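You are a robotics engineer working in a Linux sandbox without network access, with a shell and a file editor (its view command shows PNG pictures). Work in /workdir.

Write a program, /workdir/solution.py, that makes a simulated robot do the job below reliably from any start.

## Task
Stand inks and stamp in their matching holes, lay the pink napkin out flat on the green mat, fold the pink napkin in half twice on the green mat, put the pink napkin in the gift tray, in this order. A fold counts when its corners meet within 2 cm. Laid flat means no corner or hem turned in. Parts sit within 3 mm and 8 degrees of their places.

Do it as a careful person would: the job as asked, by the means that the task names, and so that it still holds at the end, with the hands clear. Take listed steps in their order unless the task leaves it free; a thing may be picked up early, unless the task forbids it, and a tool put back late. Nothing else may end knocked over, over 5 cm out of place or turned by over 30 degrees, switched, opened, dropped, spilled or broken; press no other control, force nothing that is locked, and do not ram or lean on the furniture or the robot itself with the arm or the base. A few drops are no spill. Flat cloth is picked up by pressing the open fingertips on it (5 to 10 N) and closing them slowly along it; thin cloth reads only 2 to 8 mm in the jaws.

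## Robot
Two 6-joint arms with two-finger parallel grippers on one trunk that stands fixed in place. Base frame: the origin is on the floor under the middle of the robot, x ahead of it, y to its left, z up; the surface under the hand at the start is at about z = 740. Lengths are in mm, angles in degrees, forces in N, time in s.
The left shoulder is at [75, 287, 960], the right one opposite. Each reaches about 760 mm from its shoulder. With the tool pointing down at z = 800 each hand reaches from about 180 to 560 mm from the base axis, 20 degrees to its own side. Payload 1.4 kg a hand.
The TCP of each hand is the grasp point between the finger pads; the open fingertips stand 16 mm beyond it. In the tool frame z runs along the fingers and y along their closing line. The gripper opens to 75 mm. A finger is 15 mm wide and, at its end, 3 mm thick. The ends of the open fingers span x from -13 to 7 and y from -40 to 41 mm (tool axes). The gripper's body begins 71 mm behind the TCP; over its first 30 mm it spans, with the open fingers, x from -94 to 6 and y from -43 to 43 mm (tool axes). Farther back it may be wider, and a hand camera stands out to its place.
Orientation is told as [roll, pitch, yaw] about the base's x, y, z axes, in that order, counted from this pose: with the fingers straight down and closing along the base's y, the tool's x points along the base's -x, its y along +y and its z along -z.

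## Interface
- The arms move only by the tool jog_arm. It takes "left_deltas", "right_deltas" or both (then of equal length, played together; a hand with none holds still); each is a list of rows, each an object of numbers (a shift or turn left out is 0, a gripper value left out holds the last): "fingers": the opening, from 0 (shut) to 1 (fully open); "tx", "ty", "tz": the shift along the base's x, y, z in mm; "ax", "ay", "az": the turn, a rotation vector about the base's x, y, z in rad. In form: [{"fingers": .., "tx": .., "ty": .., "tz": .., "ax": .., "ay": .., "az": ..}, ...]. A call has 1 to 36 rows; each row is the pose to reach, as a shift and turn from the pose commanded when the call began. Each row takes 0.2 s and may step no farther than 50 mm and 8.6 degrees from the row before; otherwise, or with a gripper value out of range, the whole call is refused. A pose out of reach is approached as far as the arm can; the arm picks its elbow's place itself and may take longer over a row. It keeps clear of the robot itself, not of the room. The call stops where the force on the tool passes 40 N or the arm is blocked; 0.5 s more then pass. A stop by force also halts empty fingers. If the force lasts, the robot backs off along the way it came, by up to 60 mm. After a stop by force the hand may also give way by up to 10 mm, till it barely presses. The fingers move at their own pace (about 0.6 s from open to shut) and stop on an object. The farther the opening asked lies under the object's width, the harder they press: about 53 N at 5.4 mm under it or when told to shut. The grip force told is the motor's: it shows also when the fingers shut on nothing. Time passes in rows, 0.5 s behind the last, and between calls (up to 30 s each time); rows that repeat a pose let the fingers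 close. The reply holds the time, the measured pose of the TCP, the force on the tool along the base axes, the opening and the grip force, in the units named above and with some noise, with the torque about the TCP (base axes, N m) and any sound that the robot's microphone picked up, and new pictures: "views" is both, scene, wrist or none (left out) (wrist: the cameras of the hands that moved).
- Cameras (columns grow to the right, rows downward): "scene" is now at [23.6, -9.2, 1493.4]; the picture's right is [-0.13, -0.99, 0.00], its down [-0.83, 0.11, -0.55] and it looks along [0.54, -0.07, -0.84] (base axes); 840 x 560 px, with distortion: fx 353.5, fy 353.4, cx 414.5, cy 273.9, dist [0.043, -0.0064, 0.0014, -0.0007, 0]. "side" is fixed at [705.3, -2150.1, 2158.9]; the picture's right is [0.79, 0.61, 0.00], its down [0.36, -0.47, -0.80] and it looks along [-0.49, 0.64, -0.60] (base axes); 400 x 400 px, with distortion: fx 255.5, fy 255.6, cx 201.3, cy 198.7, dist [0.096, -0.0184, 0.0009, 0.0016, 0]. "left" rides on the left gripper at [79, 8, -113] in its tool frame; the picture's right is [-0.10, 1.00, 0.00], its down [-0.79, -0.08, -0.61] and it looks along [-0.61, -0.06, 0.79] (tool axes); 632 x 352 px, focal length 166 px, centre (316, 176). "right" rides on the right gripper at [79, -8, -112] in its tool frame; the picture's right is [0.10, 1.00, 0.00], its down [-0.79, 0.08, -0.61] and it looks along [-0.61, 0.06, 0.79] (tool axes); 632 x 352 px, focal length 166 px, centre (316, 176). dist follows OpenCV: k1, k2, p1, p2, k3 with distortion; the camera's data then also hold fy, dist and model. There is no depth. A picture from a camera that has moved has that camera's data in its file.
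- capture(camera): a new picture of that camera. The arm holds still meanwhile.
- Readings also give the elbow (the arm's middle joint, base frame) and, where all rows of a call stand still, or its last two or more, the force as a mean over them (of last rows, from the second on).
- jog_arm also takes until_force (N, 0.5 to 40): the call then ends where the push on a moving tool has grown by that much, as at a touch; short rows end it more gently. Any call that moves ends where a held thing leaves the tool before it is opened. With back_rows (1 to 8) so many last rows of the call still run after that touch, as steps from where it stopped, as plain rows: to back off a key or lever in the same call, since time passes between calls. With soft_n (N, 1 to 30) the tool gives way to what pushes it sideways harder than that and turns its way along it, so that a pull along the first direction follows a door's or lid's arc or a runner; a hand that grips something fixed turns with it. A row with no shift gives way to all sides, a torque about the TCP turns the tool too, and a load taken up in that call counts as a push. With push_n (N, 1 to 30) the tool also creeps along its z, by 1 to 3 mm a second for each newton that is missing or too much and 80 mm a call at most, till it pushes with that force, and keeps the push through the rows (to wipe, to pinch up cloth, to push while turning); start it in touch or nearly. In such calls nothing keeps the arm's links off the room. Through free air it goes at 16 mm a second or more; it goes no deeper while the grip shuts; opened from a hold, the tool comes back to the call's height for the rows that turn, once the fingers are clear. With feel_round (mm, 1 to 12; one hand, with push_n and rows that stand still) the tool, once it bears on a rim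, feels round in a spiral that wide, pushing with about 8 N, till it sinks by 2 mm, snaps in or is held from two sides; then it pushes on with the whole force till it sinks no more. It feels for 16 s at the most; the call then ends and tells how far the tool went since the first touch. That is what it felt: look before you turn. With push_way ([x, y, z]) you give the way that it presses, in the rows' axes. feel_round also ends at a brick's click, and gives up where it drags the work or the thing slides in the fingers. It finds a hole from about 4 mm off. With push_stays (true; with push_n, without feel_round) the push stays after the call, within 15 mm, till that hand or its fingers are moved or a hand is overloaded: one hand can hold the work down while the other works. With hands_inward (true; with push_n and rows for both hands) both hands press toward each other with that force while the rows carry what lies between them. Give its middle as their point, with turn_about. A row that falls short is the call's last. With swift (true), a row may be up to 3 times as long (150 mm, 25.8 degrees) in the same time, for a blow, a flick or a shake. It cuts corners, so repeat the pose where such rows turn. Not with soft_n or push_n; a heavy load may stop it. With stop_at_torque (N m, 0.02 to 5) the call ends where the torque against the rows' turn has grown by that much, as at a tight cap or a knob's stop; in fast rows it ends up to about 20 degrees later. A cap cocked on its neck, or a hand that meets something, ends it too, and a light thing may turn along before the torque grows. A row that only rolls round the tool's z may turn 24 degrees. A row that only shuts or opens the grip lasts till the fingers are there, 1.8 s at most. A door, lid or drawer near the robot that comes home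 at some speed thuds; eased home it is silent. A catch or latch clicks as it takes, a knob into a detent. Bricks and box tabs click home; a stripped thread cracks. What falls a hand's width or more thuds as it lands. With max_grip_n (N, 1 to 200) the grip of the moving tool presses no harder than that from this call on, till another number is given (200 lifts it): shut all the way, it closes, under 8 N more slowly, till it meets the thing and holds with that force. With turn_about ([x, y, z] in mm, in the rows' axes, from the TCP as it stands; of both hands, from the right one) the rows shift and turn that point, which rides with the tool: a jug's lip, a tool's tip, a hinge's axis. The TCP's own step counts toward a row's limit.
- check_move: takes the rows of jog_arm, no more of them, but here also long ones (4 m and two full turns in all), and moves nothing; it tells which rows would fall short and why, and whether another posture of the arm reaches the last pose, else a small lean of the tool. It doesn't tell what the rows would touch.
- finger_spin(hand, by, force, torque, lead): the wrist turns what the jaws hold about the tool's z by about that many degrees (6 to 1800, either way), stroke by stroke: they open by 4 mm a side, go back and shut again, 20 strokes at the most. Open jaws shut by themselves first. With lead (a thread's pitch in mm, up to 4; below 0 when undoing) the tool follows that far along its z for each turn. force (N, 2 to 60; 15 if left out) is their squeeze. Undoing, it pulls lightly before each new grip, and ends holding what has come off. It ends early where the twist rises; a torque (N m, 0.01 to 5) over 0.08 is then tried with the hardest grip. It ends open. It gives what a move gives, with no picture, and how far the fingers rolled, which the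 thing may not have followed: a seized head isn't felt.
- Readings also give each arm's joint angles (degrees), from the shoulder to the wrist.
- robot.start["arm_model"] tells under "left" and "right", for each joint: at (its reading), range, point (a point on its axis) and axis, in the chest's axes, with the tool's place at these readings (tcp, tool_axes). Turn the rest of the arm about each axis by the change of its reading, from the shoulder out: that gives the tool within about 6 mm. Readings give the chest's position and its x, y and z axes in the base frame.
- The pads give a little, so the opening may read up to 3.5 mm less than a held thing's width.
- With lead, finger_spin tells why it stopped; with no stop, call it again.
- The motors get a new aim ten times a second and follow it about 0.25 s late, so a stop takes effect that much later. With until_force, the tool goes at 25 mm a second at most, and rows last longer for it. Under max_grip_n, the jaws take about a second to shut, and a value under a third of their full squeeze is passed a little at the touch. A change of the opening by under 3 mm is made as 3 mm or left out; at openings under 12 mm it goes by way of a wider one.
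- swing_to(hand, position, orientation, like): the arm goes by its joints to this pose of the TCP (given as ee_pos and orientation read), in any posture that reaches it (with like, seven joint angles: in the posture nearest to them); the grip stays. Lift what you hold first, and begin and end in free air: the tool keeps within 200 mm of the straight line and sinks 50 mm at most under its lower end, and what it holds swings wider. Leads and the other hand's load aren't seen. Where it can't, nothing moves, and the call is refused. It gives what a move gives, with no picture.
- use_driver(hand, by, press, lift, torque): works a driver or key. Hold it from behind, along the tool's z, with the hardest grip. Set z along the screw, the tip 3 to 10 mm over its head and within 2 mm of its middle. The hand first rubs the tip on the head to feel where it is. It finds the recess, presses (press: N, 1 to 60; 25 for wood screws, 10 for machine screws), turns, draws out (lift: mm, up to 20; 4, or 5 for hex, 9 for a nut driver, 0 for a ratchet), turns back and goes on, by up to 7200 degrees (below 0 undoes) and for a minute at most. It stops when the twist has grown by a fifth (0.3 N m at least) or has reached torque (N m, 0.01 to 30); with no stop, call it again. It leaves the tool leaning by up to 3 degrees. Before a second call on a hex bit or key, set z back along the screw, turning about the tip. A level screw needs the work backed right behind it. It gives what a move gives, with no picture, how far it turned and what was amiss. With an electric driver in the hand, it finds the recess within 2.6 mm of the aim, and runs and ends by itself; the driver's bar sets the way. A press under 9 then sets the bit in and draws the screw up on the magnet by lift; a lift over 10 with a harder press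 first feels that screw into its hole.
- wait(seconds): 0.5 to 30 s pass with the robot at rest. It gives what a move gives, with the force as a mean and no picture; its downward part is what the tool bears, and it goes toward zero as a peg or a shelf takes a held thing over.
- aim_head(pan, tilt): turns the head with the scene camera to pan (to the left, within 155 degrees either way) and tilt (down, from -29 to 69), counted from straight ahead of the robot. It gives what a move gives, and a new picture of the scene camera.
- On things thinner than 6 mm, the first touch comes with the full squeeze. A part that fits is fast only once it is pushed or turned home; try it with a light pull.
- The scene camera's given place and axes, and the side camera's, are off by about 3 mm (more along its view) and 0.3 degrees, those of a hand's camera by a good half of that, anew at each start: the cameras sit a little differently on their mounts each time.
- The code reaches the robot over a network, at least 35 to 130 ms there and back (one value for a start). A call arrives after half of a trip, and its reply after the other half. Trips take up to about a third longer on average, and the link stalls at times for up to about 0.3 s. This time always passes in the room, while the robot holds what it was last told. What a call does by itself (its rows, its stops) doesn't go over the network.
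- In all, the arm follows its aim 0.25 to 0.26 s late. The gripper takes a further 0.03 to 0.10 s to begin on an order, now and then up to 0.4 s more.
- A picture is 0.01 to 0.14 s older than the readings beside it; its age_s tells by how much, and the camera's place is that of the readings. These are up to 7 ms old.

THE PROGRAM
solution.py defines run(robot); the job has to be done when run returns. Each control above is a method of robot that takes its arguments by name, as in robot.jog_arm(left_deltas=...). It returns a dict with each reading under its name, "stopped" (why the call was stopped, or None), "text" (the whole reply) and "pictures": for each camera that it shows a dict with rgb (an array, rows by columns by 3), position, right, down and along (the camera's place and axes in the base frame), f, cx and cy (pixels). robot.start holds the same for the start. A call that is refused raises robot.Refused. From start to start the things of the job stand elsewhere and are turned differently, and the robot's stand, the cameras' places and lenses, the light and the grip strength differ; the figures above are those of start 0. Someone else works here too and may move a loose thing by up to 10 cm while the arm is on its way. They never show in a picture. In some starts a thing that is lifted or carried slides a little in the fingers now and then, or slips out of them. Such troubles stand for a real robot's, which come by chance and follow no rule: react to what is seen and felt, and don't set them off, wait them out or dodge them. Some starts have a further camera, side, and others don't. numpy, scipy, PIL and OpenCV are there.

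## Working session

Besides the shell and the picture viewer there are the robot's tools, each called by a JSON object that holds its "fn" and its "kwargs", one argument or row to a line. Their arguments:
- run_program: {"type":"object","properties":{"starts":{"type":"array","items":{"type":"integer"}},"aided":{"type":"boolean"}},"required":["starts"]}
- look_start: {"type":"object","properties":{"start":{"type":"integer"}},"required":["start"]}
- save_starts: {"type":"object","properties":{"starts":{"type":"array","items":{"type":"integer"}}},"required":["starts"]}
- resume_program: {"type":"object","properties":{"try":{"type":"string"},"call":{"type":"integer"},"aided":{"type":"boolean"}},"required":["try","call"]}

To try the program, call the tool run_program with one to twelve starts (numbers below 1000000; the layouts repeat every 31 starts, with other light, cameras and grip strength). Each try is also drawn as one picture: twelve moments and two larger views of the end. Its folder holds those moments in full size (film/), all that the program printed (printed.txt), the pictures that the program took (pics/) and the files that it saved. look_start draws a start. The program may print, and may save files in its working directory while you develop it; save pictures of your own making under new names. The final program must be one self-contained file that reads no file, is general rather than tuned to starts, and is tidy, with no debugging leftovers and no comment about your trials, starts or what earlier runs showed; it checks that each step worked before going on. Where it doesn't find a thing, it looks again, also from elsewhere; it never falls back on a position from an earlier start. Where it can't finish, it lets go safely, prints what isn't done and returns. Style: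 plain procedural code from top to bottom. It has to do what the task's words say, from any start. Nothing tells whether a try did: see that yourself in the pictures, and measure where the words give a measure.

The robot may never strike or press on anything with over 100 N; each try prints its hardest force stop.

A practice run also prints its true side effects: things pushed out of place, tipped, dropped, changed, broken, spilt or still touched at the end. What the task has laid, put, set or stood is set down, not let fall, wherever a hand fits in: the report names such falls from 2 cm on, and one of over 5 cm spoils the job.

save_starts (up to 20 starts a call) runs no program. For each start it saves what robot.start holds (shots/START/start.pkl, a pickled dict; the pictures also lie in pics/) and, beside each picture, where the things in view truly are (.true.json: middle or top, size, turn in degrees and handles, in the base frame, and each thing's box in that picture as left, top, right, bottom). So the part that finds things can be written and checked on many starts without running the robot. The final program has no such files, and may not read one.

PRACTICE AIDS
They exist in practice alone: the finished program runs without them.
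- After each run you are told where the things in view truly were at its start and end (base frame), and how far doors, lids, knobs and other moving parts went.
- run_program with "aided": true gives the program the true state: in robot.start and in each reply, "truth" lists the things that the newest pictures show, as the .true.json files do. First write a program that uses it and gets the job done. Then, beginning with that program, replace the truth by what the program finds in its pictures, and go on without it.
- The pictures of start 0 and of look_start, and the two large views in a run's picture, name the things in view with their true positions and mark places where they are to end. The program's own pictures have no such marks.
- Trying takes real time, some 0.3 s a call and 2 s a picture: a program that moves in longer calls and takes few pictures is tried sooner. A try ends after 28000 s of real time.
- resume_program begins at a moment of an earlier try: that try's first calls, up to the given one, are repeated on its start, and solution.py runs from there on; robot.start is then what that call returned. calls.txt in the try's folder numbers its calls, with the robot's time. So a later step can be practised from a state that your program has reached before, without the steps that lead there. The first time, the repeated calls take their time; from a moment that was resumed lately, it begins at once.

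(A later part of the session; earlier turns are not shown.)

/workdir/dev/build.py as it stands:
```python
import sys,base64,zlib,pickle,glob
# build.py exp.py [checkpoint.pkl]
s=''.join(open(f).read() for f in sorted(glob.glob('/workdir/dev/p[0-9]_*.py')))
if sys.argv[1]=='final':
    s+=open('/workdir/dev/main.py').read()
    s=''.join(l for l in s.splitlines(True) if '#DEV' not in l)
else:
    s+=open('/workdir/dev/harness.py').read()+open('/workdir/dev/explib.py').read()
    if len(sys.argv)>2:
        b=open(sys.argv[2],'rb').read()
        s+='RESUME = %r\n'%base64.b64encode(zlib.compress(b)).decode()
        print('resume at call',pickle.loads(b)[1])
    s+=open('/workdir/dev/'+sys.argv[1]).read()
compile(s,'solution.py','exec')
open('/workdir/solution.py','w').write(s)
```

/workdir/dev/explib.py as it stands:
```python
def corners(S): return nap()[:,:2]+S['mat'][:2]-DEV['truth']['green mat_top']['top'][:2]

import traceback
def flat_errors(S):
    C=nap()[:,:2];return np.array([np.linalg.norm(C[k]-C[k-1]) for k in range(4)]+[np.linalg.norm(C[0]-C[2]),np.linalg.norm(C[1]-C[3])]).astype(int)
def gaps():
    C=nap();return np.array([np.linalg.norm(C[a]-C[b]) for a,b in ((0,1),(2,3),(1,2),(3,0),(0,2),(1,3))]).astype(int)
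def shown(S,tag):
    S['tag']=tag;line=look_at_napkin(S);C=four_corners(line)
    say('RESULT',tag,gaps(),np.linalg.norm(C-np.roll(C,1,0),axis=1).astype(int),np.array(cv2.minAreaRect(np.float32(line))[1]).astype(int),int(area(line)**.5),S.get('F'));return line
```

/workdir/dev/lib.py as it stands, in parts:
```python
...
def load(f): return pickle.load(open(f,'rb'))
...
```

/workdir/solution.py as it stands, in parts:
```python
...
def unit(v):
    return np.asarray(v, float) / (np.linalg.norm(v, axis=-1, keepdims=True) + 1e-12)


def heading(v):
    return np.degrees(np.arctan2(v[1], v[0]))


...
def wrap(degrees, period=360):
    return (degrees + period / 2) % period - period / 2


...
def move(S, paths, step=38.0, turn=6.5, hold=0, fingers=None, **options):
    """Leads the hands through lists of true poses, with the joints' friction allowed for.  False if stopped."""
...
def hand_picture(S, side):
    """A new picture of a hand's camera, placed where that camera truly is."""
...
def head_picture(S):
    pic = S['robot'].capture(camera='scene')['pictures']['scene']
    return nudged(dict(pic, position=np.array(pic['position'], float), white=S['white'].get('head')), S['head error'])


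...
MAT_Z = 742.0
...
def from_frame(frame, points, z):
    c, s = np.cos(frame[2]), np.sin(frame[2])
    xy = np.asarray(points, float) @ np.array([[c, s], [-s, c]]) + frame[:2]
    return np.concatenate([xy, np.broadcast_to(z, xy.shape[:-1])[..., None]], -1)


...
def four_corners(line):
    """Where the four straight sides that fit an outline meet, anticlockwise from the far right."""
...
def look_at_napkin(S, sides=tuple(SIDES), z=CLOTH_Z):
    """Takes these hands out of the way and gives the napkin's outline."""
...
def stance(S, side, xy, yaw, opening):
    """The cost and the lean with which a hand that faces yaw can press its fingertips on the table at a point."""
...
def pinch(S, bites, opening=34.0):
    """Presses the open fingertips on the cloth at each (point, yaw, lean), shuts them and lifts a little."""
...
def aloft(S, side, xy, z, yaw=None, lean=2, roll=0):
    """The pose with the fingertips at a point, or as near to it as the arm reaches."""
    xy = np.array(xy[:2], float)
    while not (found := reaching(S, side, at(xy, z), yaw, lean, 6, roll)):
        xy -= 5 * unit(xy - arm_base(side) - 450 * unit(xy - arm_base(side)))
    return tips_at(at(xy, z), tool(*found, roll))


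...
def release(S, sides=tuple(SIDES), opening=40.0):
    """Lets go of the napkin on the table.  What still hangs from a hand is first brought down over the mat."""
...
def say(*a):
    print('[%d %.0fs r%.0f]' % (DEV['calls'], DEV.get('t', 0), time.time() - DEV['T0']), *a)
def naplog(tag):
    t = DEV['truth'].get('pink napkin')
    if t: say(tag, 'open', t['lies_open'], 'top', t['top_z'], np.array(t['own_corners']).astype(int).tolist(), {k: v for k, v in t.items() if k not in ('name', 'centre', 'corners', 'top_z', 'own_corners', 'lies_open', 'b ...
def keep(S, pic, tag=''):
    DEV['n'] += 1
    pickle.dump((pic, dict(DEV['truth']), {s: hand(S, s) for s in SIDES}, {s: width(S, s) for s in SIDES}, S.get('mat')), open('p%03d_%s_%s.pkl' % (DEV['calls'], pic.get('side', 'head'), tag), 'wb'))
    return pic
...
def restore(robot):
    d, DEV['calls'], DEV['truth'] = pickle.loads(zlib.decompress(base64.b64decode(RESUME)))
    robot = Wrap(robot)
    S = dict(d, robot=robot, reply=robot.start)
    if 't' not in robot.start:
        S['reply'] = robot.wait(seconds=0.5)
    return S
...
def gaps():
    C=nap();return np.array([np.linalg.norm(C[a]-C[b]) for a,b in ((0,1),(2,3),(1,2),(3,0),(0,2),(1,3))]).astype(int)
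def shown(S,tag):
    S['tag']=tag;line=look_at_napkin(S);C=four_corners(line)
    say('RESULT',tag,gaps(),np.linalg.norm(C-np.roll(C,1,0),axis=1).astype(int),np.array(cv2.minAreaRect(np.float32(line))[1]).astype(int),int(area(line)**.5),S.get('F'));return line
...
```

```bash
cd /workdir; cat dev/p2_see.py dev/p3_parts.py
```

```text
# ---------------------------------------------------------------- finding the inks, the stamp and the tray

# Hue (degrees), its spread and the saturation of each colour, with the table taken as white.
COLOURS = {'blue': (-133, 25, 0.45), 'red': (-3, 13, 0.45), 'yellow': (46, 9, 0.55), 'green': (126, 27, 0.28),
           'brown': (28, 10, 0.42), 'pink': (-32, 24, 0.13)}
# The parts' shapes as (radius, height) from the foot up: sides and ends of the coloured outline, arcs that show as
# edges (1: the far half, -1: the near half), heights of solid colour and of the label, and (height, width) to grip at.
INK = {'radius': 13, 'sides': [(13, 5), (13, 31), (13, 34), (13, 37), (10, 50), (10, 53), (10, 56)],
       'ends': [(10, 58, 1), (13, 1.5, -1)], 'arcs': [(13, 9.4, -1), (13, 28.2, -1), (10, 58, -1)],
       'solid': (33, 42, 50), 'label': (15, 22), 'grips': ((28, 26), (44, 20))}
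STAMP = {'radius': 15, 'sides': [(15, 6), (15, 11), (15, 16), (15, 21), (7.7, 33), (12, 47), (12, 50)],
         'ends': [(11, 53, 1), (15, 3, -1)], 'arcs': [(15, 22, -1)],
         'solid': (10, 20, 32), 'label': (), 'grips': ((32, 23), (40, 23))}
PARTS = {'blue': INK, 'red': INK, 'yellow': INK, 'green': INK, 'brown': STAMP}
# The tray in its own frame: outer half size, the holes with their rings' outer radii, and the free floor.
TRAY_HALF = np.array([105.0, 140.0])
HOLES = {'blue': (-80.3, -106.3), 'red': (-41.2, -106.3), 'yellow': (-2.0, -106.3), 'green': (37.1, -106.3),
         'brown': (78.3, -106.3)}
RINGS = {'blue': 18.7, 'red': 18.7, 'yellow': 18.7, 'green': 18.7, 'brown': 20.7}
FLOOR_MIDDLE = np.array([0.0, 31.0])
STRIP_Z = 763.0
FLOOR_Z = 745.0
RIM_Z = 768.0


def likeness(pic, *colours):
    """For each pixel, from 0 to 1, how much it has one of these colours."""
    hue, saturation, value = cv2.split(cv2.cvtColor(np.float32(smooth(pic, 0.7) / pic['white']), cv2.COLOR_RGB2HSV))
    return np.max([np.exp(-(wrap(hue - middle) / spread) ** 4) * np.minimum(saturation * value / (value + 0.05) / full, 1)
                   for middle, spread, full in map(COLOURS.get, colours)], 0)


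def edge_pixels(pic, sides, arcs, feet, axes, step):
    """Pixels just inside and just outside of a part's edges, for each of these feet and axes."""
    view = feet + 30 * axes - pic['position']
    aside = unit(np.cross(axes, view))
    upward = unit(np.cross(view, aside))
    ahead = np.cross(aside, axes)
    ahead *= np.sign((ahead * upward).sum(1))[:, None]
    marks = [(way * r, 0, h, way, 0) for r, h in sides for way in (-1, 1)]
    marks += [(r * np.cos(a), way * r * np.sin(a), h, np.cos(a), way * np.sin(a))
              for r, h, way in arcs for a in np.radians([30, 50, 70, 90, 110, 130, 150])]
    marks = np.array(marks)
    points = feet[:, None] + marks[:, :3] @ np.stack([aside, ahead, axes], 1)
    outward = step * np.linalg.norm(view, axis=1)[:, None, None] / pic['f'] * (marks[:, 3:] @ np.stack([aside, upward], 1))
    return project(pic, points - outward), project(pic, points + outward)


def part_scores(pic, image, shape, feet, axes):
    """How well a part, with its foot and axis at each of these places, fits the image of its colour."""
    inside, outside = edge_pixels(pic, shape['sides'], shape['ends'], feet, axes, 1.4)
    solid = sample(image, project(pic, feet[:, None] + axes[:, None] * np.array(shape['solid'])[:, None]))
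    score = (sample(image, inside) - sample(image, outside)).mean(1) * solid.mean(1)
    facing = unit(np.cross(np.cross(axes, pic['position'] - feet), axes))
    for h in shape['label']:
        score *= 1 - 0.3 * sample(image, project(pic, feet + h * axes + shape['radius'] * facing))
    return score * in_picture(pic, project(pic, feet + 30 * axes))


def fit_part(pic, shape, foot, axis, free):
    """Sets a part's foot and axis exactly on the edges in the picture; free: rows of (shift, change of the axis)."""
    image = np.log(smooth(pic, 0.6) + 25)
    for size, reach in ((1.0, 6), (0.5, 2), (0.25, 2)):
        steps = size * grid(*[range(-reach, reach + 1)] * len(free)) @ np.array(free, float)
        feet, axes = foot + steps[:, :3], unit(axis + steps[:, 3:])
        inside, outside = edge_pixels(pic, shape['sides'], shape['ends'] + shape['arcs'], feet, axes, 0.8)
        scores = np.sqrt(np.linalg.norm(sample(image, inside) - sample(image, outside), axis=-1) + 0.02).mean(1)
        foot, axis = feet[scores.argmax()], axes[scores.argmax()]
    return foot, axis, scores.max()


def best_places(scores, places, apart, count):
    """The best scores, with their places, that lie some way apart."""
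    found, scores = [], scores.copy()
    while len(found) < count and len(scores) and scores.max() > 0.08:
        found.append((scores.max(), places[scores.argmax()]))
        scores[np.linalg.norm(places[:, :2] - found[-1][1][:2], axis=1) < apart] = 0
    return found


def standing_parts(pic, colour, low, high, z=TABLE_Z + 1):
    """Scores and foot points of the likeliest places, within a box, where this part stands."""
    image, shape = likeness(pic, colour), PARTS[colour]
    feet = grid(np.arange(low[0], high[0], 2.5), np.arange(low[1], high[1], 2.5), [z])
    feet = feet[sample(image, project(pic, feet + UP * shape['solid'][1])) > 0.4]
    found = []
    for _, foot in best_places(part_scores(pic, image, shape, feet, np.tile(UP, (len(feet), 1))), feet, 20, 4):
        near = foot + grid(np.arange(-3, 3.1, 0.4), np.arange(-3, 3.1, 0.4), [0])
        scores = part_scores(pic, image, shape, near, np.tile(UP, (len(near), 1)))
        found.append((scores.max(), near[scores > 0.97 * scores.max()].mean(0)))
    return sorted(found, key=lambda entry: -entry[0])


def circle(middle, radius, count):
    turns = np.linspace(0, 2 * np.pi, count, endpoint=False)
    return np.asarray(middle, float) + radius * np.c_[np.cos(turns), np.sin(turns)]


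def tray_scores(pic, images, frames):
    """How well the tray fits the picture in each of these frames: rings on a white strip, and a brown floor."""
    def seen(image, points, z):
        c, s = np.cos(frames[:, 2:]), np.sin(frames[:, 2:])
        x, y = frames[:, :1] + c * points[:, 0] - s * points[:, 1], frames[:, 1:2] + s * points[:, 0] + c * points[:, 1]
        return sample(image, project(pic, np.stack([x, y, np.full_like(x, z)], -1))).mean(1)

    rings = np.mean([seen(images[colour], circle(hole, RINGS[colour] - 2.3, 12), STRIP_Z) for colour, hole in HOLES.items()], 0)
    strip = seen(images['any'], grid(np.linspace(-90, 90, 9), [-131, -81]), STRIP_Z)
    floor = seen(images['brown'], grid([-85, 0, 85], [-50, 30, 120]), STRIP_Z - 10)
    return rings * (1 - strip) * (0.5 + 0.5 * floor)


def find_tray(pic, low, high):
    """The tray's frame, with its middle looked for within a box, or None."""
    images = {colour: likeness(pic, colour) for colour in HOLES}
    images['any'] = np.max(list(images.values()), 0)
    middles = grid(np.arange(low[0] - 130, high[0] + 130, 5), np.arange(low[1] - 130, high[1] + 130, 5), [STRIP_Z])
    frames = []
    for colour in ('blue', 'red', 'yellow'):
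        near = middles[sample(cv2.dilate(images[colour], square(9)), project(pic, middles)) > 0.3]
        ring = np.c_[circle((0, 0), 16, 12), np.zeros(12)]
        for _, middle in best_places(sample(images[colour], project(pic, near[:, None] + ring)).mean(1), near, 8, 8):
            frames += [np.r_[from_frame(np.r_[middle[:2], turn], -np.array(HOLES[colour]), 0)[:2], turn]
                       for turn in np.radians(np.arange(0, 360, 3))]
    if not frames:
        return None
    frames = np.array(frames)
    for size in (3, 1.5, 0.7):
        best = frames[tray_scores(pic, images, frames).argmax()]
        strip = from_frame(best, [0, -106], 0)[:2]
        frames = np.array([np.r_[from_frame(np.r_[strip + size * v[:2], best[2] + size * v[2] / 120], [0, 106], 0)[:2],
                                 best[2] + size * v[2] / 120] for v in grid(*[range(-2, 3)] * 3)])
    scores = tray_scores(pic, images, frames)
    return frames[scores.argmax()] if scores.max() > 0.25 else None


def place_by_tray(pic, tray, filled):
    """The picture with its camera placed by those parts of the rings that the filled holes leave in view, or None."""
    light = (smooth(pic, 0.6) / pic['white']).min(2)
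    to_white = np.array([way for way in circle((0, 0), 1, 48) if abs(way[1]) > 0.35] * len(HOLES))
    count = len(to_white) // len(HOLES)
    marks = np.repeat(list(HOLES.values()), count, 0) + np.repeat(list(RINGS.values()), count)[:, None] * to_white
    sight = (to_frame(tray, pic['position']) - marks) / (pic['position'][2] - STRIP_Z)
    in_view = np.ones(len(marks), bool)
    for colour, height in itertools.product(filled, range(8, 41, 8)):
        in_view &= np.linalg.norm(marks + height * sight - HOLES[colour], axis=1) > 16.5
    marks, to_white, seen = marks[in_view], to_white[in_view], pic
    for reach in (6, 3, 1.5):
        offsets = np.arange(-reach - 1, reach + 1.01, 0.25)
        scans = project(seen, from_frame(tray, marks[:, None] + to_white[:, None] * offsets[:, None], STRIP_Z))
        profiles = sample(light, scans)
        rise = profiles[:, 8:] - profiles[:, :-8]
        weights = np.maximum(rise - 0.7 * rise.max(1, keepdims=True), 0) + 1e-9
        found = (weights[..., None] * scans[:, 4:-4]).sum(1) / weights.sum(1)[:, None]
        good = in_picture(pic, scans).all(1) & (rise.max(1) > 0.2 * profiles.max(1)) & (profiles.max(1) > 0.2)
        if good.sum() < 20:
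            return None

        def errors(v):
            off = to_frame(tray, on_plane(nudged(pic, v), found[good], STRIP_Z)) - marks[good]
            return np.r_[softened((off * to_white[good]).sum(1) - v[6], 0.15 * reach), v / [8, 8, 3, 0.7, 0.7, 2, 0.3] * 0.5]

        fit = least_squares(errors, np.zeros(7))
        seen = nudged(pic, fit.x)
    return seen if np.sum(np.abs(fit.fun[:-7]) < 0.3) > max(20, 0.6 * good.sum()) else None


# ---------------------------------------------------------------- keeping clear of things

WALL_FROM_MAT = 545.0
TRUNK_X = 165.0
TRUNK_Z = 842.0
CAMERA = np.array([79.0, 0.0, -112.0])


def hand_points(opening):
    """Points on the fingers, the gripper's body and the camera, in the tool's axes."""
    points = [(7 - share * (20 + 0.8 * (TIP - z)), way * (opening / 2 + outer * thick), z)
              for z, thick in ((16, 3), (6, 7), (-4, 11), (-14, 15), (-26, 21), (-40, 30), (-55, 38))
              for share in (0, 0.33, 0.67, 1) for way in (-1, 1) for outer in (0, 1)]
    return np.vstack([points, grid([-94, -70, -45, -20, 6], [-43, -20, 0, 20, 43], [-71]),
                      grid([62, 85, 108], [-26, 0, 26], [-95, -140])])


def off_tray(S, points):
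    """How far points are from the tray, seen from above."""
    return np.linalg.norm(np.maximum(np.abs(to_frame(S['tray'], points)) - TRAY_HALF, 0), axis=-1)


def room(S, side, pose, points, spared=None):
    """How far these points of the hand, and the arm, keep from the table, wall, trunk, tray and standing things."""
    p, R = pose
    body, points = points[:, 2] < -60, points @ R.T + p
    pan, shoulder, elbow, wrist = joints_for(S, side, p, R)[:4]
    link = rot([0, 0, pan]) @ rot([0, shoulder + elbow + wrist, 0])
    motors = p + R @ [-44, 0, -166] + np.array([[105, 0, 0], [0, 0, 74], [0, 0, -50]]) @ link.T
    gaps = [points[body, 2].min() - MAT_Z,
            S['mat'][1] + WALL_FROM_MAT - max(points[:, 1].max(), motors[:, 1].max() + 45),
            np.maximum(points[:, 0] - TRUNK_X, points[:, 2] - TRUNK_Z).min(),
            (np.linalg.norm(points[:, :2] - arm_base(side), axis=1) - np.interp(points[:, 2], (920, 960), (62, 90))).min(),
            np.maximum(off_tray(S, points), points[:, 2] - RIM_Z + 6).min()]
    posts = [(*foot[:2], 13, foot[2] + 40) for colour, foot in S['feet'].items() if colour != spared]
    posts += [(*foot[:2], 11.5, foot[2] + 58) for colour, foot in S['feet'].items() if colour != spared]
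    for x, y, radius, top in posts + S['heap']:
        gaps.append(np.maximum(np.hypot(points[:, 0] - x, points[:, 1] - y) - radius, points[:, 2] - top).min())
    return min(gaps)


def best_grasp(S, side, colour, foot, leans, grips, picking):
    """The cheapest (cost, yaw, lean, grip) for holding a part that stands at foot.  For picking it has to be in sight."""
    bearing = heading(foot[:2] - arm_base(side))
    best = (np.inf, None, None, None)
    for height, size in grips:
        points = hand_points(size + (20 if picking else 8))
        for turn, lean in grid(np.arange(-90, 91, 10), leans):
            cost = abs(turn) / 12 + abs(lean - 12) / 5 + (height - 28) / 2 + 4 * S['setbacks'][colour] * S['dice'].random()
            if cost < best[0]:
                R = tool(bearing + turn, lean)
                low, high = tips_at(foot + UP * height, R), tips_at(foot + UP * (height + 70), R)
                spare = min(margin(S, side, *low), margin(S, side, *high))
                if spare > 3:
                    gap = min(room(S, side, low, points, colour), room(S, side, high, points, colour))
                    cost += 0.6 * max(14 - spare, 0) + 0.8 * max(10 - gap, 0) + 5 * max(3 - gap, 0)
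                    for p in (low[0], high[0])[:2 * picking]:
                        sight = np.linspace(CAMERA, R.T @ (foot - p), 20)[:-2]
                        cost += 1.5 * np.clip(8 - room(S, side, (p, R), sight, colour), 0, 12)
                    best = min(best, (cost, bearing + turn, lean, (height, size)), key=lambda entry: entry[0])
    return best


def round_the_base(side, start, goal):
    """Poses from start to goal on a way that keeps off the arm's own base."""
    way = []
    for share in np.linspace(0, 1, 2 + int(np.linalg.norm(goal[0] - start[0]) / 80))[1:]:
        p, R = between(start, goal, share)
        outward = p[:2] - arm_base(side)
        least = min(300, np.linalg.norm(start[0][:2] - arm_base(side)) + 500 * share,
                    np.linalg.norm(goal[0][:2] - arm_base(side)) + 500 * (1 - share))
        way.append((at(arm_base(side) + unit(outward) * max(np.linalg.norm(outward), least), p[2]), R))
    return way


def travel(S, side, goal, clear=870.0, **options):
    """Takes an empty hand up, across and down to a pose, its fingertips at least this high on the way."""
    start = S['aim'][side]
    first, last = [(at(p, max(p[2], clear - TIP * R[2, 2])), R) for p, R in (start, goal)]
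    way = [first] if start[0][2] < first[0][2] - 5 else []
    if first[0][2] > last[0][2] + 120:
        first = at(0.3 * start[0] + 0.7 * goal[0], last[0][2] + 70), between(start, goal, 0.7)[1]
        way.append(first)
    return move(S, {side: way + round_the_base(side, first, last) + [goal]}, step=42, **options)


def withdraw(S, sides=tuple(SIDES)):
    """Lifts the hands straight up and parks them."""
    paths = {}
    for side in sides:
        p, R = S['aim'][side]
        if np.linalg.norm(p - parked(side)[0]) > 10:
            paths[side] = [(at(p, max(p[2], 880)), R), parked(side)]
    if paths and not move(S, paths, step=44, hold=1):
        park(S, sides)


# ---------------------------------------------------------------- standing the inks and the stamp in their holes

def hole_place(S, colour):
    return from_frame(S['tray'], HOLES[colour], FLOOR_Z)


def look_for_tray(S):
    """Finds the tray, turning the head if need be, and gives the picture."""
    withdraw(S)
    for pan in (None, 20, -20, 0):
        if pan is not None:
            S['robot'].aim_head(pan=pan, tilt=56)
        pic = head_picture(S)
        tray = find_tray(pic, S['mat'][:2] + [-200, 40], S['mat'][:2] + [250, 500])
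        if tray is not None:
            S['tray'] = tray
            S['feet'] = {colour: hole_place(S, colour) for colour in S['placed']}
            return pic
    raise Trouble('the gift tray is not in view')


def note_parts(S, pic):
    """Notes where the picture shows those parts standing whose places are not known."""
    middle = S['mat'][:2]
    for colour in PARTS:
        if colour not in S['feet']:
            found = [foot for score, foot in standing_parts(pic, colour, middle + [-240, -620], middle + [330, 300])
                     if score > 0.15 and off_tray(S, foot) > 10
                     and sum(np.linalg.norm(foot - wrong) < 15 for wrong in S['not found at'][colour]) < 3]
            if found:
                S['feet'][colour] = found[0]


def survey(S):
    """Looks for the tray, the parts and the napkin's heap with the head camera."""
    before = S.get('tray')
    pic = look_for_tray(S)
    keep(S, pic, 'survey')  #DEV
    if before is None or np.linalg.norm(S['tray'][:2] - before[:2]) > 35:
        S['tray home'] = S['tray']
    near, believed = grid(np.arange(-3, 4), np.arange(-3, 4), [0]), S['placed']
    S['placed'] = [colour for colour, shape in PARTS.items()
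                   if part_scores(pic, likeness(pic, colour), shape, hole_place(S, colour) + near, np.tile(UP, (len(near), 1))).max()
                   > (0.22 if colour in believed else 0.36)]
    S['feet'] = {colour: hole_place(S, colour) for colour in S['placed']}
    note_parts(S, pic)
    cells = from_frame(S['mat'], grid(np.arange(-220, 380, 30), np.arange(-560, 300, 30)), TABLE_Z + 15)
    pink = sample(cv2.blur(likeness(pic, 'pink'), (7, 7)), project(pic, cells)) > 0.6
    S['heap'] = [(x, y, 22, 795) for x, y, _ in cells[pink]]


def search(S):
    """Looks over the table with the hands' cameras till a part that is not in its hole shows."""
    for side, ahead, aside in (('right', -60, -330), ('right', 60, -300), ('right', 0, -80), ('left', 0, 120), ('left', 0, 330)):
        spot = at(np.maximum(S['mat'][:2] + [ahead, aside], [350, -520]), 900)
        found = reaching(S, side, spot, None, 0)
        if found and travel(S, side, tips_at(spot, tool(*found)), hold=2):
            note_parts(S, hand_picture(S, side))
        withdraw(S)
        if len(S['feet']) > len(S['placed']):
            return


def sight_part(S, side, colour, foot, reach):
    """Where the hand's camera sees the part standing, near a place, or None."""
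    pic = hand_picture(S, side)
    keep(S, pic, colour)  #DEV
    found = standing_parts(pic, colour, foot - reach, foot + reach, foot[2])
    say('sight', colour, [(round(float(a), 2), b - foot) for a, b in found[:2]])  #DEV
    if not found or found[0][0] < 0.25:
        return None
    return fit_part(pic, PARTS[colour], found[0][1], UP, np.eye(6)[:2])[0]


def take_part(S, side, colour, yaw, lean, hold):
    """Grips a standing part.  Gives its foot and axis in the tool's axes, or None if it is not in the hand."""
    foot, R, (height, size) = S['feet'][colour], tool(yaw, lean), hold
    if not travel(S, side, tips_at(foot + UP * 85, R), hold=1, fingers={side: size + 20}):
        return None
    seen = sight_part(S, side, colour, foot, 40)
    if seen is None or np.linalg.norm(seen - foot) > 20:
        S['not found at'][colour].append(foot)
        return None
    move(S, {side: tips_at(seen + UP * 66, R)}, step=20, hold=1)
    settle(S, [side], 3, 2)
    if not move(S, {side: tips_at(seen + UP * height, R)}, step=15, hold=1):
        return None
    settle(S, [side], 2, 3)
    seen = sight_part(S, side, colour, seen, 20)
    if seen is None:
        return None
    move(S, {side: tips_at(seen + UP * height, R)}, hold=1)
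    settle(S, [side], 1.5, 3)
    grip(S, {side: [size + 10, size + 3, 0, 0, 0]}, rows=5)
    say('gripped', width(S, side), miss(S, side))  #DEV
    if not size - 7 < width(S, side) < size + 7:
        grip(S, {side: size + 20})
        return None
    pic = hand_picture(S, side)
    keep(S, pic, 'held')  #DEV
    exact = place_by_mat(pic, S['mat'], False) if off_rim(S['mat'], seen) < 0 else None
    p, R = hand(S, side)
    if exact:
        back = camera_axes(pic) @ camera_axes(exact).T
        p, R = exact['position'] + back.T @ (p - pic['position']), back.T @ R
    seen = at(p + TIP * R[:, 2], MAT_Z if exact else foot[2])
    seen = fit_part(exact or pic, PARTS[colour], seen, UP, np.eye(6)[:2])[0]
    say('held', exact is not None, 'err', truth_error(S, colour, seen), R.T @ (seen - p - TIP * R[:, 2]))  #DEV
    return {'foot': R.T @ (seen - p), 'axis': R.T @ UP, 'width': width(S, side), 'lean': lean, 'from': (seen, yaw)}


def holding(held, foot, yaw):
    """The hand's pose that has the held part upright with its foot at a point."""
    R = tool(yaw, held['lean'])
    R = rot(np.cross(R @ held['axis'], UP)) @ R
    return foot - R @ held['foot'], R


def still_held(S, side, held):
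    return width(S, side) > held['width'] - 8


def carry_part(S, side, colour, held, foot, yaw):
    """Carries the held part to a point, as low as the things on the way allow.  False if it did not get there."""
    start, goal = S['aim'][side], holding(held, foot, yaw)
    ring = np.c_[circle((0, 0), PARTS[colour]['radius'], 8), np.zeros(8)]
    points = np.vstack([hand_points(held['width']), held['foot'] + ring @ start[1]])
    low = (start[0] + start[1] @ held['foot'])[2]
    for z in (758, 785, 820):
        way = [(start[0] + UP * (max(z, foot[2], low) - low), start[1])]
        way += round_the_base(side, way[0], (goal[0] + UP * max(z - foot[2], 0), goal[1]))
        poses = [between(a, b, share) for a, b in zip(way, way[1:]) for share in np.linspace(0.1, 1, 10)]
        if all(room(S, side, pose, points, colour) > 12 for pose in poses[:-1]):
            break
    say('carry at', z)  #DEV
    return (move(S, {side: way[0]}, step=18) and move(S, {side: way[1:] + [goal]}, step=28, hold=1)
            and still_held(S, side, held))


def let_go(S, side, opening):
    """Opens the fingers a little and lifts them off what they held."""
    grip(S, {side: opening}, rows=4)
    p, R = hand(S, side)
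    S['aim'][side] = p, R
    move(S, {side: (p + UP * 50, R)}, step=14)


def set_down(S, side, colour, held, foot, yaw):
    """Stands the held part at a point or, if the way there is barred, where it was taken from."""
    for foot, yaw in ((foot, yaw), held['from'], held['from']):
        if not still_held(S, side, held) or carry_part(S, side, colour, held, foot + UP * 12, yaw):
            break
    if still_held(S, side, held):
        p, R = S['aim'][side]
        move(S, {side: (p - UP * ((p + R @ held['foot'] - foot)[2] + 5), R)}, step=6, hold=2)
        say('set down', miss(S, side))  #DEV
    let_go(S, side, held['width'] + 22)


def hand_over(S, colour, lean, hold):
    """Stands the part on a free spot of the mat where the left hand can take it with this lean."""
    spots = from_frame(S['mat'], grid(np.arange(-150, 100, 25), np.arange(-175, 176, 25)), MAT_Z)
    others = [foot[:2] for foot in S['feet'].values()] + [post[:2] for post in S['heap']]
    free = np.minimum(off_tray(S, spots), np.linalg.norm(spots[:, None, :2] - others, axis=2).min(1))
    far = np.max([np.linalg.norm(spots[:, :2] - arm_base(side), axis=1) for side in SIDES], 0)
    options = []
    for spot in spots[np.argsort(np.maximum(far, 420) + 4 * np.maximum(90 - free, 0) + np.maximum(310 - spots[:, 0], 0))[:6]]:
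        options.append((best_grasp(S, 'left', colour, spot, [lean], [hold], True)[0] + 0.5 * len(options), spot))
    spot = min(options, key=lambda option: option[0])[1]
    options = [(*best_grasp(S, side, colour, S['feet'][colour], np.arange(-18, 62, 6), PARTS[colour]['grips'], True), side)
               for side in SIDES]
    cost, yaw, lean, hold, side = min(options, key=lambda option: option[0])
    say('hand over', side, colour, spot, cost, yaw, lean, hold)  #DEV
    held = cost < np.inf and take_part(S, side, colour, yaw, lean, hold)
    if held:
        yaw = best_grasp(S, side, colour, spot, [lean], [hold], False)[1]
        set_down(S, side, colour, held, spot, heading(spot[:2] - arm_base(side)) if yaw is None else yaw)
    return bool(held)


def sight_hole(S, colour):
    """The hole's mouth as the left hand's camera sees it, or None."""
    pic = hand_picture(S, 'left')
    keep(S, pic, 'hole')  #DEV
    seen = place_by_tray(pic, S['tray'], S['placed'])
    if seen is None:
        return None
    mouth = from_frame(S['tray'], HOLES[colour], STRIP_Z)
    return pic['position'] + camera_axes(pic) @ camera_axes(seen).T @ (mouth - seen['position'])


def insert_part(S, colour, held, yaw):
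    """Dips the tilted part's near edge into the hole, draws it against the wall, rights it and pushes it home."""
    radius = PARTS[colour]['radius']
    ahead, left = at(toward(yaw), 0), at(toward(yaw + 90), 0)

    def tilted(mouth, off, z, tilt):
        p, R = holding(held, mouth, yaw)
        edge, turn = mouth - radius * ahead, rot(-np.radians(tilt) * left)
        return edge + turn @ (p - edge) + off * ahead + z * UP, turn @ R

    def foot():
        p, R = hand(S, 'left')
        return p + R @ held['foot']

    for _ in range(3):
        mouth = sight_hole(S, colour)
        if mouth is None:
            return False
        move(S, {'left': tilted(mouth, 5, 8, 12)}, step=10, turn=4, hold=1)
        settle(S, ['left'], 2, 2)
        mouth = sight_hole(S, colour)
        if mouth is None:
            return False
        move(S, {'left': tilted(mouth, 5, 4, 12)}, hold=1)
        settle(S, ['left'], 1.5, 3)
        fr = np.r_[mouth[:2], np.radians(yaw)]  #DEV
        say('above', to_frame(fr, foot()), (foot() - mouth)[2].round(1), 'true', truth_hole(colour))  #DEV
        for row in ((3, -3, 12), (-4, -9, 12), (-4, -14, 8), (-3, -19, 4), (-2, -23, 1), (-1, -27, 0)):
            move(S, {'left': tilted(mouth, *row)}, step=4, turn=0.8, hold=1)
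            say(row, to_frame(fr, foot()), (foot() - mouth)[2].round(1), S['reply']['left_force'])  #DEV
        if foot()[2] < mouth[2] - 13:
            let_go(S, 'left', held['width'] + 10)
            return True
        move(S, {'left': holding(held, mouth + UP * 15, yaw)}, step=8, hold=1)
    return False


def stand_part(S, colour):
    """Takes a part one step on: over to the left hand, or into its hole.  False after a setback."""
    hole, foot = hole_place(S, colour), S['feet'][colour]
    cost, yaw, lean, hold = best_grasp(S, 'left', colour, hole, np.arange(-6, 58, 4), PARTS[colour]['grips'], False)
    say('==', colour, hole, cost, yaw, lean, hold, foot)  #DEV
    if cost == np.inf:
        return False
    cost, pick_yaw = best_grasp(S, 'left', colour, foot, [lean], [hold], True)[:2]
    if cost > 30 + 4 * S['setbacks'][colour] or off_rim(S['mat'], foot) > -20:
        return hand_over(S, colour, lean, hold)
    held = take_part(S, 'left', colour, pick_yaw, lean, hold)
    if held is None:
        return False
    if carry_part(S, 'left', colour, held, at(hole, STRIP_Z + 20), yaw) and insert_part(S, colour, held, yaw):
        S['placed'].append(colour)
        return True
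    set_down(S, 'left', colour, held, *held['from'])
    return False


def stand_parts(S):
    """Stands each part in its hole, the hole farthest from the left arm first."""
    S.update({'placed': [], 'setbacks': dict.fromkeys(PARTS, 0), 'not found at': {colour: [] for colour in PARTS}})
    for _ in range(45):
        survey(S)
        if len(S['placed']) == len(PARTS):
            S['heap'] = []
            return
        if len(S['feet']) == len(S['placed']):
            search(S)
        todo = [colour for colour in S['feet'] if colour not in S['placed'] and S['setbacks'][colour] < 8]
        if not todo:
            break
        colour = max(todo, key=lambda name: np.linalg.norm(hole_place(S, name)[:2] - arm_base('left')) - 200 * (S['setbacks'][name] // 3))
        if not stand_part(S, colour):
            S['setbacks'][colour] += 1
            say('SETBACK', colour)  #DEV
    raise Trouble('not in their holes: ' + ', '.join(colour for colour in PARTS if colour not in S['placed']))


def slide_tray(S, goal):
    """Takes the tray by its wall and slides it to a place."""
    for _ in range(3):
        shift = goal - S['tray'][:2]
        if np.linalg.norm(shift) < 14:
            return
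        options, moved = [], dict(S, tray=S['tray'] + [2000, 0, 0])
        for u, v, turn in [(u, v, 90) for u in (-103, 103) for v in (-10, 40, 90)] + [(u, 138, 0) for u in (-50, 0, 50)]:
            spot = from_frame(S['tray'], [u, v], 0)[:2]
            bearing = heading(spot - arm_base('left'))
            yaw = bearing + wrap(np.degrees(S['tray'][2]) + turn - bearing, 180)
            (cost, lean), (later, leaned) = (stance(moved, 'left', xy, yaw, 30) for xy in (spot, spot + shift))
            options.append((cost + later + abs(yaw - bearing) / 10 + np.hypot(u, v - 30) / 30, spot, yaw, max(lean or 0, leaned or 0)))
        cost, spot, yaw, lean = min(options, key=lambda option: option[0])
        say('slide tray', shift, cost, spot, yaw, lean)  #DEV
        R = tool(yaw, lean)
        if cost == np.inf or not travel(S, 'left', tips_at(at(spot, RIM_Z + 15), R), hold=1, fingers={'left': 30}):
            return
        settle(S, ['left'], 2.5, 3)
        move(S, {'left': tips_at(at(spot, RIM_Z - 14), R)}, step=10, hold=1)
        settle(S, ['left'], 2.5, 2)
        grip(S, {'left': [20, 10, 0, 0]}, rows=4)
        say('wall', width(S, 'left'), miss(S, 'left'))  #DEV
        if width(S, 'left') > 0.5:
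            move(S, {'left': tips_at(at(spot + shift, RIM_Z - 13), R)}, step=8, hold=2)
            settle(S, ['left'], 4, 2)
        let_go(S, 'left', 24)
        look_for_tray(S)
        say('tray now', S['tray'])  #DEV


def make_room(S):
    """Slides the tray to the left where it covers so much of the mat that the napkin does not fit beside it."""
    rim = from_frame(S['tray'], resampled(oblong(-TRAY_HALF[0], *TRAY_HALF), 5), 0)[:, :2] - S['mat'][:2]
    lack = NAPKIN + 34 - MAT_SIZE[1] / 2 - rim[np.abs(rim[:, 0]) < 190, 1].min(initial=np.inf)
    if lack > 8:
        slide_tray(S, S['tray'][:2] + [0, lack + 8])
```

```bash
cd /workdir; ls runs/024_start2 runs/025_start2 | head -80; cat dev/tv.py dev/pk.py; ls /tmp/x | head
```

```text
runs/024_start2:
calls.txt
ck_flat0.pkl
ck_flat1.pkl
ck_flat2.pkl
ck_once0.pkl
ck_once1.pkl
ck_once2.pkl
ck_parts.pkl
ck_ready.pkl
ck_twice0.pkl
ck_twice1.pkl
film
film.png
p029_head_survey.pkl
p031_right_blue.pkl
p037_right_blue.pkl
p041_right_held.pkl
p048_head_survey.pkl
p050_left_blue.pkl
p058_left_blue.pkl
p062_left_held.pkl
p065_left_hole.pkl
p068_left_hole.pkl
p082_head_survey.pkl
p084_right_red.pkl
p089_right_red.pkl
p093_right_held.pkl
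p100_head_survey.pkl
p102_left_red.pkl
p109_left_red.pkl
p115_left_held.pkl
p118_left_hole.pkl
p121_left_hole.pkl
p133_head_survey.pkl
p135_right_yellow.pkl
p143_right_yellow.pkl
p149_right_held.pkl
p156_head_survey.pkl
p158_left_yellow.pkl
p165_left_yellow.pkl
p170_left_held.pkl
p173_left_hole.pkl
p176_left_hole.pkl
p189_head_survey.pkl
p191_right_green.pkl
p197_right_green.pkl
p201_right_held.pkl
p208_head_survey.pkl
p210_left_green.pkl
p218_left_green.pkl
p221_left_held.pkl
p224_left_hole.pkl
p227_left_hole.pkl
p239_head_survey.pkl
p241_right_brown.pkl
p248_right_brown.pkl
p251_right_held.pkl
p258_head_survey.pkl
p269_left_brown.pkl
p277_left_brown.pkl
p283_left_held.pkl
p286_left_hole.pkl
p290_left_hole.pkl
p305_head_survey.pkl
p306_head_heap.pkl
p318_head_kite.pkl
p346_head_chord.pkl
p351_head_open.pkl
p369_head_spread.pkl
p380_head_pull.pkl
p398_head_fold1.pkl
p414_head_fold2.pkl
p433_head_tray.pkl
p452_head_out.pkl
p465_head_kite.pkl
p489_head_chord.pkl
p494_head_open.pkl
p514_head_spread.pkl
p526_head_pull.pkl
# tv.py out cols size scale files...
exec(open('/workdir/dev/lib.py').read())
r=[topview(f,int(sys.argv[3]),float(sys.argv[4])) for f in sys.argv[5:]]
montage(sys.argv[1],[a[0] for a in r],int(sys.argv[2]),[a[2] for a in r])
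# pk.py out cols scale crop files...   montage of kept pictures
import sys,pickle,cv2,numpy as np
out,cols,sc=sys.argv[1],int(sys.argv[2]),float(sys.argv[3])
crop=None if sys.argv[4]=='-' else list(map(int,sys.argv[4].split(',')))
ims=[]
for f in sys.argv[5:]:
    pic=pickle.load(open(f,'rb'))[0];im=pic['rgb'][:,:,::-1]
    if 'side' in pic:
        if crop: im=im[crop[1]:crop[3],crop[0]:crop[2]]
        s=sc
    else:
        im=im[90:430,200:660];s=sc*((crop[3]-crop[1]) if crop else 352)/340
    im=cv2.resize(im,None,fx=s,fy=s,interpolation=cv2.INTER_CUBIC if s>1 else cv2.INTER_AREA)
    cv2.putText(im,f.split('/')[-1][:-4],(4,14),0,0.5,(0,255,255),1);ims.append(im)
H=max(i.shape[0] for i in ims);W=max(i.shape[1] for i in ims)
M=np.zeros(((len(ims)+cols-1)//cols*H,cols*W,3),np.uint8)
for k,i in enumerate(ims): M[k//cols*H:k//cols*H+i.shape[0],k%cols*W:k%cols*W+i.shape[1]]=i
cv2.imwrite(out,M)
ck_a.pkl
ck_b.pkl
ck_flat0.pkl
ck_flat1.pkl
ck_flat2.pkl
ck_k0.pkl
ck_k1.pkl
ck_k10.pkl
ck_k11.pkl
ck_k2.pkl
```

```bash
cd /workdir; cat dev/lib.py | head -60; ls runs/025_start2; python3 - <<'E'
import pickle,numpy as np
d=pickle.load(open('shots/2/start.pkl','rb'))
for j in d['arm_model']['left']['joints'] if 'joints' in d['arm_model']['left'] else d['arm_model']['left'].items(): print(j)
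S,c,T=pickle.load(open('runs/025_start2/ck_twice.pkl','rb'));print(c,S['mat'],S['tray'],T['pink napkin'])
E
```

```text
import glob,pickle,json,sys,time
exec(''.join(open(f).read() for f in sorted(glob.glob('/workdir/dev/p[0-9]_*.py'))))
np.set_printoptions(precision=1,suppress=True,linewidth=200)
def load(f): return pickle.load(open(f,'rb'))
def montage(out,ims,cols,names=None):
    H=max(i.shape[0] for i in ims);W=max(i.shape[1] for i in ims)
    M=np.zeros(((len(ims)+cols-1)//cols*H,cols*W,3),np.uint8)
    for k,i in enumerate(ims):
        i=np.ascontiguousarray(np.clip(i,0,255).astype(np.uint8))
        if i.ndim==2: i=np.dstack([i]*3)
        if names: cv2.putText(i,str(names[k]),(4,14),0,0.45,(255,255,0),1)
        M[k//cols*H:k//cols*H+i.shape[0],k%cols*W:k%cols*W+i.shape[1]]=i
    cv2.imwrite(out,M[:,:,::-1])
def ortho(pic,frame,u,v,z):
    U,V=np.meshgrid(u,v)
    uv=project(pic,from_frame(frame,np.stack([U,V],-1),z)).astype(np.float32)
    return cv2.remap(pic['rgb'],uv[...,0],uv[...,1],cv2.INTER_CUBIC)

def say(*a): print(*a)
def keep(S,pic,tag=''): return pic
def naplog(tag): pass
def topview(f,size=400,scale=1.6,centre=None):
    pic,T,H,W,mat=load(f);off=mat[:2]-T['green mat_top']['top'][:2]
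    line=pic.get('line');c=(line.min(0)+line.max(0))/2 if centre is None and line is not None else (mat[:2] if centre is None else centre)
    u=(size/2-np.arange(size))*scale;U,V=np.meshgrid(u,u,indexing='ij')
    uv=project(pic,from_frame(np.r_[c,0],np.stack([U,V],-1),744)).astype(np.float32)
    im=cv2.remap(pic['rgb'],uv[...,0],uv[...,1],cv2.INTER_CUBIC)
    px=lambda p:np.int32(np.round((size/2-(np.asarray(p)[...,:2]-c)/scale)[...,::-1]))
    if line is not None:
        for p in px(line[::4]): cv2.circle(im,tuple(map(int,p)),0,(0,0,255),-1)
    for k,p in enumerate(T['pink napkin']['own_corners']):
        q=tuple(map(int,px(np.array(p[:2])+off)));cv2.circle(im,q,3,(255,255,0),1);cv2.putText(im,str(k),(q[0]+4,q[1]-4),0,0.4,(255,255,0),1)
    return im,px,f.split('/')[-2][4:]+' '+f.split('/')[-1][:-4].replace('_head','')+' %.2f'%T['pink napkin']['lies_open']
calls.txt
ck_twice.pkl
film
film.png
p399_head_fold1.pkl
p411_head_first.pkl
p421_head_second.pkl
p426_head_laid.pkl
p431_head_fold2.pkl
pics
printed.txt
solution.py
('at', [47.54, 23.17, 0.0, 75.57, 80.82, 90.48, 46.45])
('range', [[-148.0, 173.0], [-88.0, 118.0], [0.0, 0.0], [2.0, 175.0], [-88.0, 88.0], [2.0, 178.0], [-118.0, 118.0]])
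('point', [[60.0, 300.0, -40.9], [73.5, 285.2, 0.0], [73.5, 285.2, 0.0], [143.6, 208.6, 242.7], [313.2, 23.2, 264.8], [340.3, -6.4, 191.1], [314.0, 22.8, 155.5]])
('axis', [[0.0, 0.0, -1.0], [0.7378, 0.675, 0.0], [0.0, 0.0, 0.0], [0.7378, 0.675, 0.0], [0.7378, 0.675, 0.0], [0.675, -0.7378, 0.0077], [-0.0114, 0.0, 0.9999]])
('slides', [False, False, False, False, False, False, False])
('tcp', [271.5, 23.6, 24.0])
('tool_axes', [[-0.9998, 0.0191, -0.0114], [0.0191, 0.9998, 0.0003], [0.0114, 0.0, -0.9999]])
431 [ 4.24848298e+02 -9.94897240e+01  5.87338798e-03] [376.06868719 220.71228798   3.77657785] {'name': 'pink napkin', 'centre': [348.0, -44.0, 746.0], 'corners': [[423.0, 29.0, 745.0], [272.0, 35.0, 744.0], [263.0, -118.0, 747.0], [418.0, -130.0, 759.0]], 'top_z': 764.0, 'own_corners': [[290.0, -122.0, 743.0], [279.0, -109.0, 743.0], [263.0, -118.0, 747.0], [271.0, -124.0, 743.0]], 'lies_open': 0.27}
```

```bash
cd /workdir; python3 dev/tv.py /tmp/a.png 4 440 0.8 runs/025_start2/p399* runs/025_start2/p421* runs/025_start2/p426* runs/025_start2/p431*; cat dev/exp16.py dev/exp17.py 2>/dev/null | head -60
```

```text
def run(robot):
    S=restore(robot)
    try: stand_parts(S)
    except Trouble as e: print(e)
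    S['heap']=[];make_room(S);search(S)
    held={'foot':np.array([5.,0,44]),'axis':tool(0,12).T@UP,'width':1.5,'lean':12,'from':(np.array([247,-490,741.]),-45)}
    move(S,{'right':holding(held,*held['from'])});set_down(S,'right','blue',held,np.array([310,-53,742.]),40)

def gaps():
    C=nap();return np.array([np.linalg.norm(C[a]-C[b]) for a,b in ((0,1),(2,3),(1,2),(3,0),(0,2),(1,3))]).astype(int)
def shown(S,tag):
    S['tag']=tag;line=look_at_napkin(S);C=four_corners(line)
    say('RESULT',tag,gaps(),np.linalg.norm(C-np.roll(C,1,0),axis=1).astype(int),np.array(cv2.minAreaRect(np.float32(line))[1]).astype(int),int(area(line)**.5),S['F']);return line
def run(robot):
    S=restore(robot)
    try:
        line=shown(S,'fold1');S['F']['taut']=4
        ok=fold_again(S,line);keep(S,head_picture(S),'laid');naplog('laid');release(S,opening=30);line=shown(S,'fold2')
        checkpoint(S,'twice')
    except Exception: print(traceback.format_exc())
```

View /tmp/a.png

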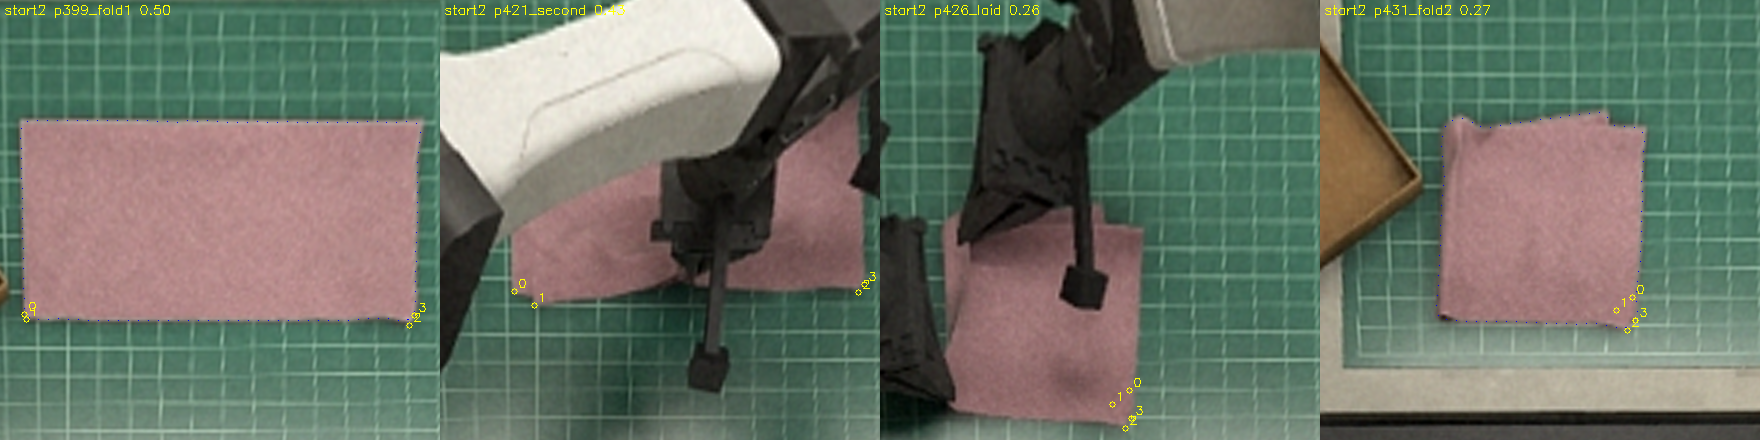

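```bash
cd /workdir; cat > dev/exp22.py <<'E'
def run(robot):
    S=restore(robot);rng=np.random.default_rng()
    try:
        line=look_at_napkin(S);C=four_corners(line)
        d=unit(C[3]-C[1]);h=heading(d)
        V=VARIANT if VARIANT is not None else rng.integers(4)
        inset,turn,opening=[(40,90,34),(14,90,40),(36,180,34),(34,135,34)][V]
        spot=C[1]+inset*d;yaw=wrap(h+turn,180)
        say('variant',V,spot,yaw,gaps())
        ok=pinch(S,{'left':(spot,yaw,stance(S,'left',spot,yaw,opening)[1])},opening);naplog('pinched')
        keep(S,head_picture(S),'pinched')
        L=226-inset
        move(S,{'left':[aloft(S,'left',spot+d*30,MAT_Z+110,yaw),aloft(S,'left',spot+d*90,MAT_Z+L+20,yaw)]},step=20,hold=3);naplog('up')
        keep(S,hand_picture(S,'left'),'up');keep(S,head_picture(S),'up')
        frame=np.r_[500,0,np.radians(h)]
        def st(a,z): return aloft(S,'left',from_frame(frame,[a,0],0),MAT_Z+z,yaw)
        move(S,{'left':st(L+30,L+20)},step=20,hold=3)
        move(S,{'left':[st(L-10,L-20),st(20,24),st(0,14)]},step=20,hold=2);naplog('laid')
        release(S,['left'],30);shown(S,'carry%d'%V)
    except Exception: print(traceback.format_exc())
E
cat > dev/bv.sh <<'E'
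# bv.sh exp ck variant
python3 /workdir/dev/build.py $1 $2 && echo "VARIANT=$3" >> /workdir/solution.py
E
sh dev/bv.sh exp22.py runs/025_start2/ck_twice.pkl 0; python3 dev/mock.py runs/025_start2/ck_twice.pkl runs/025_start2/p431*
```

```text
resume at call 431
[432 0s r0] fold2 open 0.27 top 764.0 [[290, -122, 743], [279, -109, 743], [263, -118, 747], [271, -124, 743]] 
[432 0s r0] variant 0 [393.3   0.3] -45.277663991846396 [17 10 18 19 27 17]
[441 14s r0] pinch [('left', array([393.3,   0.3, -45.3,   3. ]))] [array([-13.1,  11.6,   0. ])] [array([-13.1,  11.6])] [1.5]
[441 14s r0] pinched open 0.27 top 764.0 [[290, -122, 743], [279, -109, 743], [263, -118, 747], [271, -124, 743]] 
[443 17s r0] up open 0.27 top 764.0 [[290, -122, 743], [279, -109, 743], [263, -118, 747], [271, -124, 743]] 
[447 25s r0] laid open 0.27 top 764.0 [[290, -122, 743], [279, -109, 743], [263, -118, 747], [271, -124, 743]] 
[452 32s r0] carry0 open 0.27 top 764.0 [[290, -122, 743], [279, -109, 743], [263, -118, 747], [271, -124, 743]] 
[452 32s r0] RESULT carry0 [17 10 18 19 27 17] [175 161 150 159] [162 172] 160 {'taut': 4, 'opening': 36, 'drag': 35, 'inset': 4, 'turn': 0}
```

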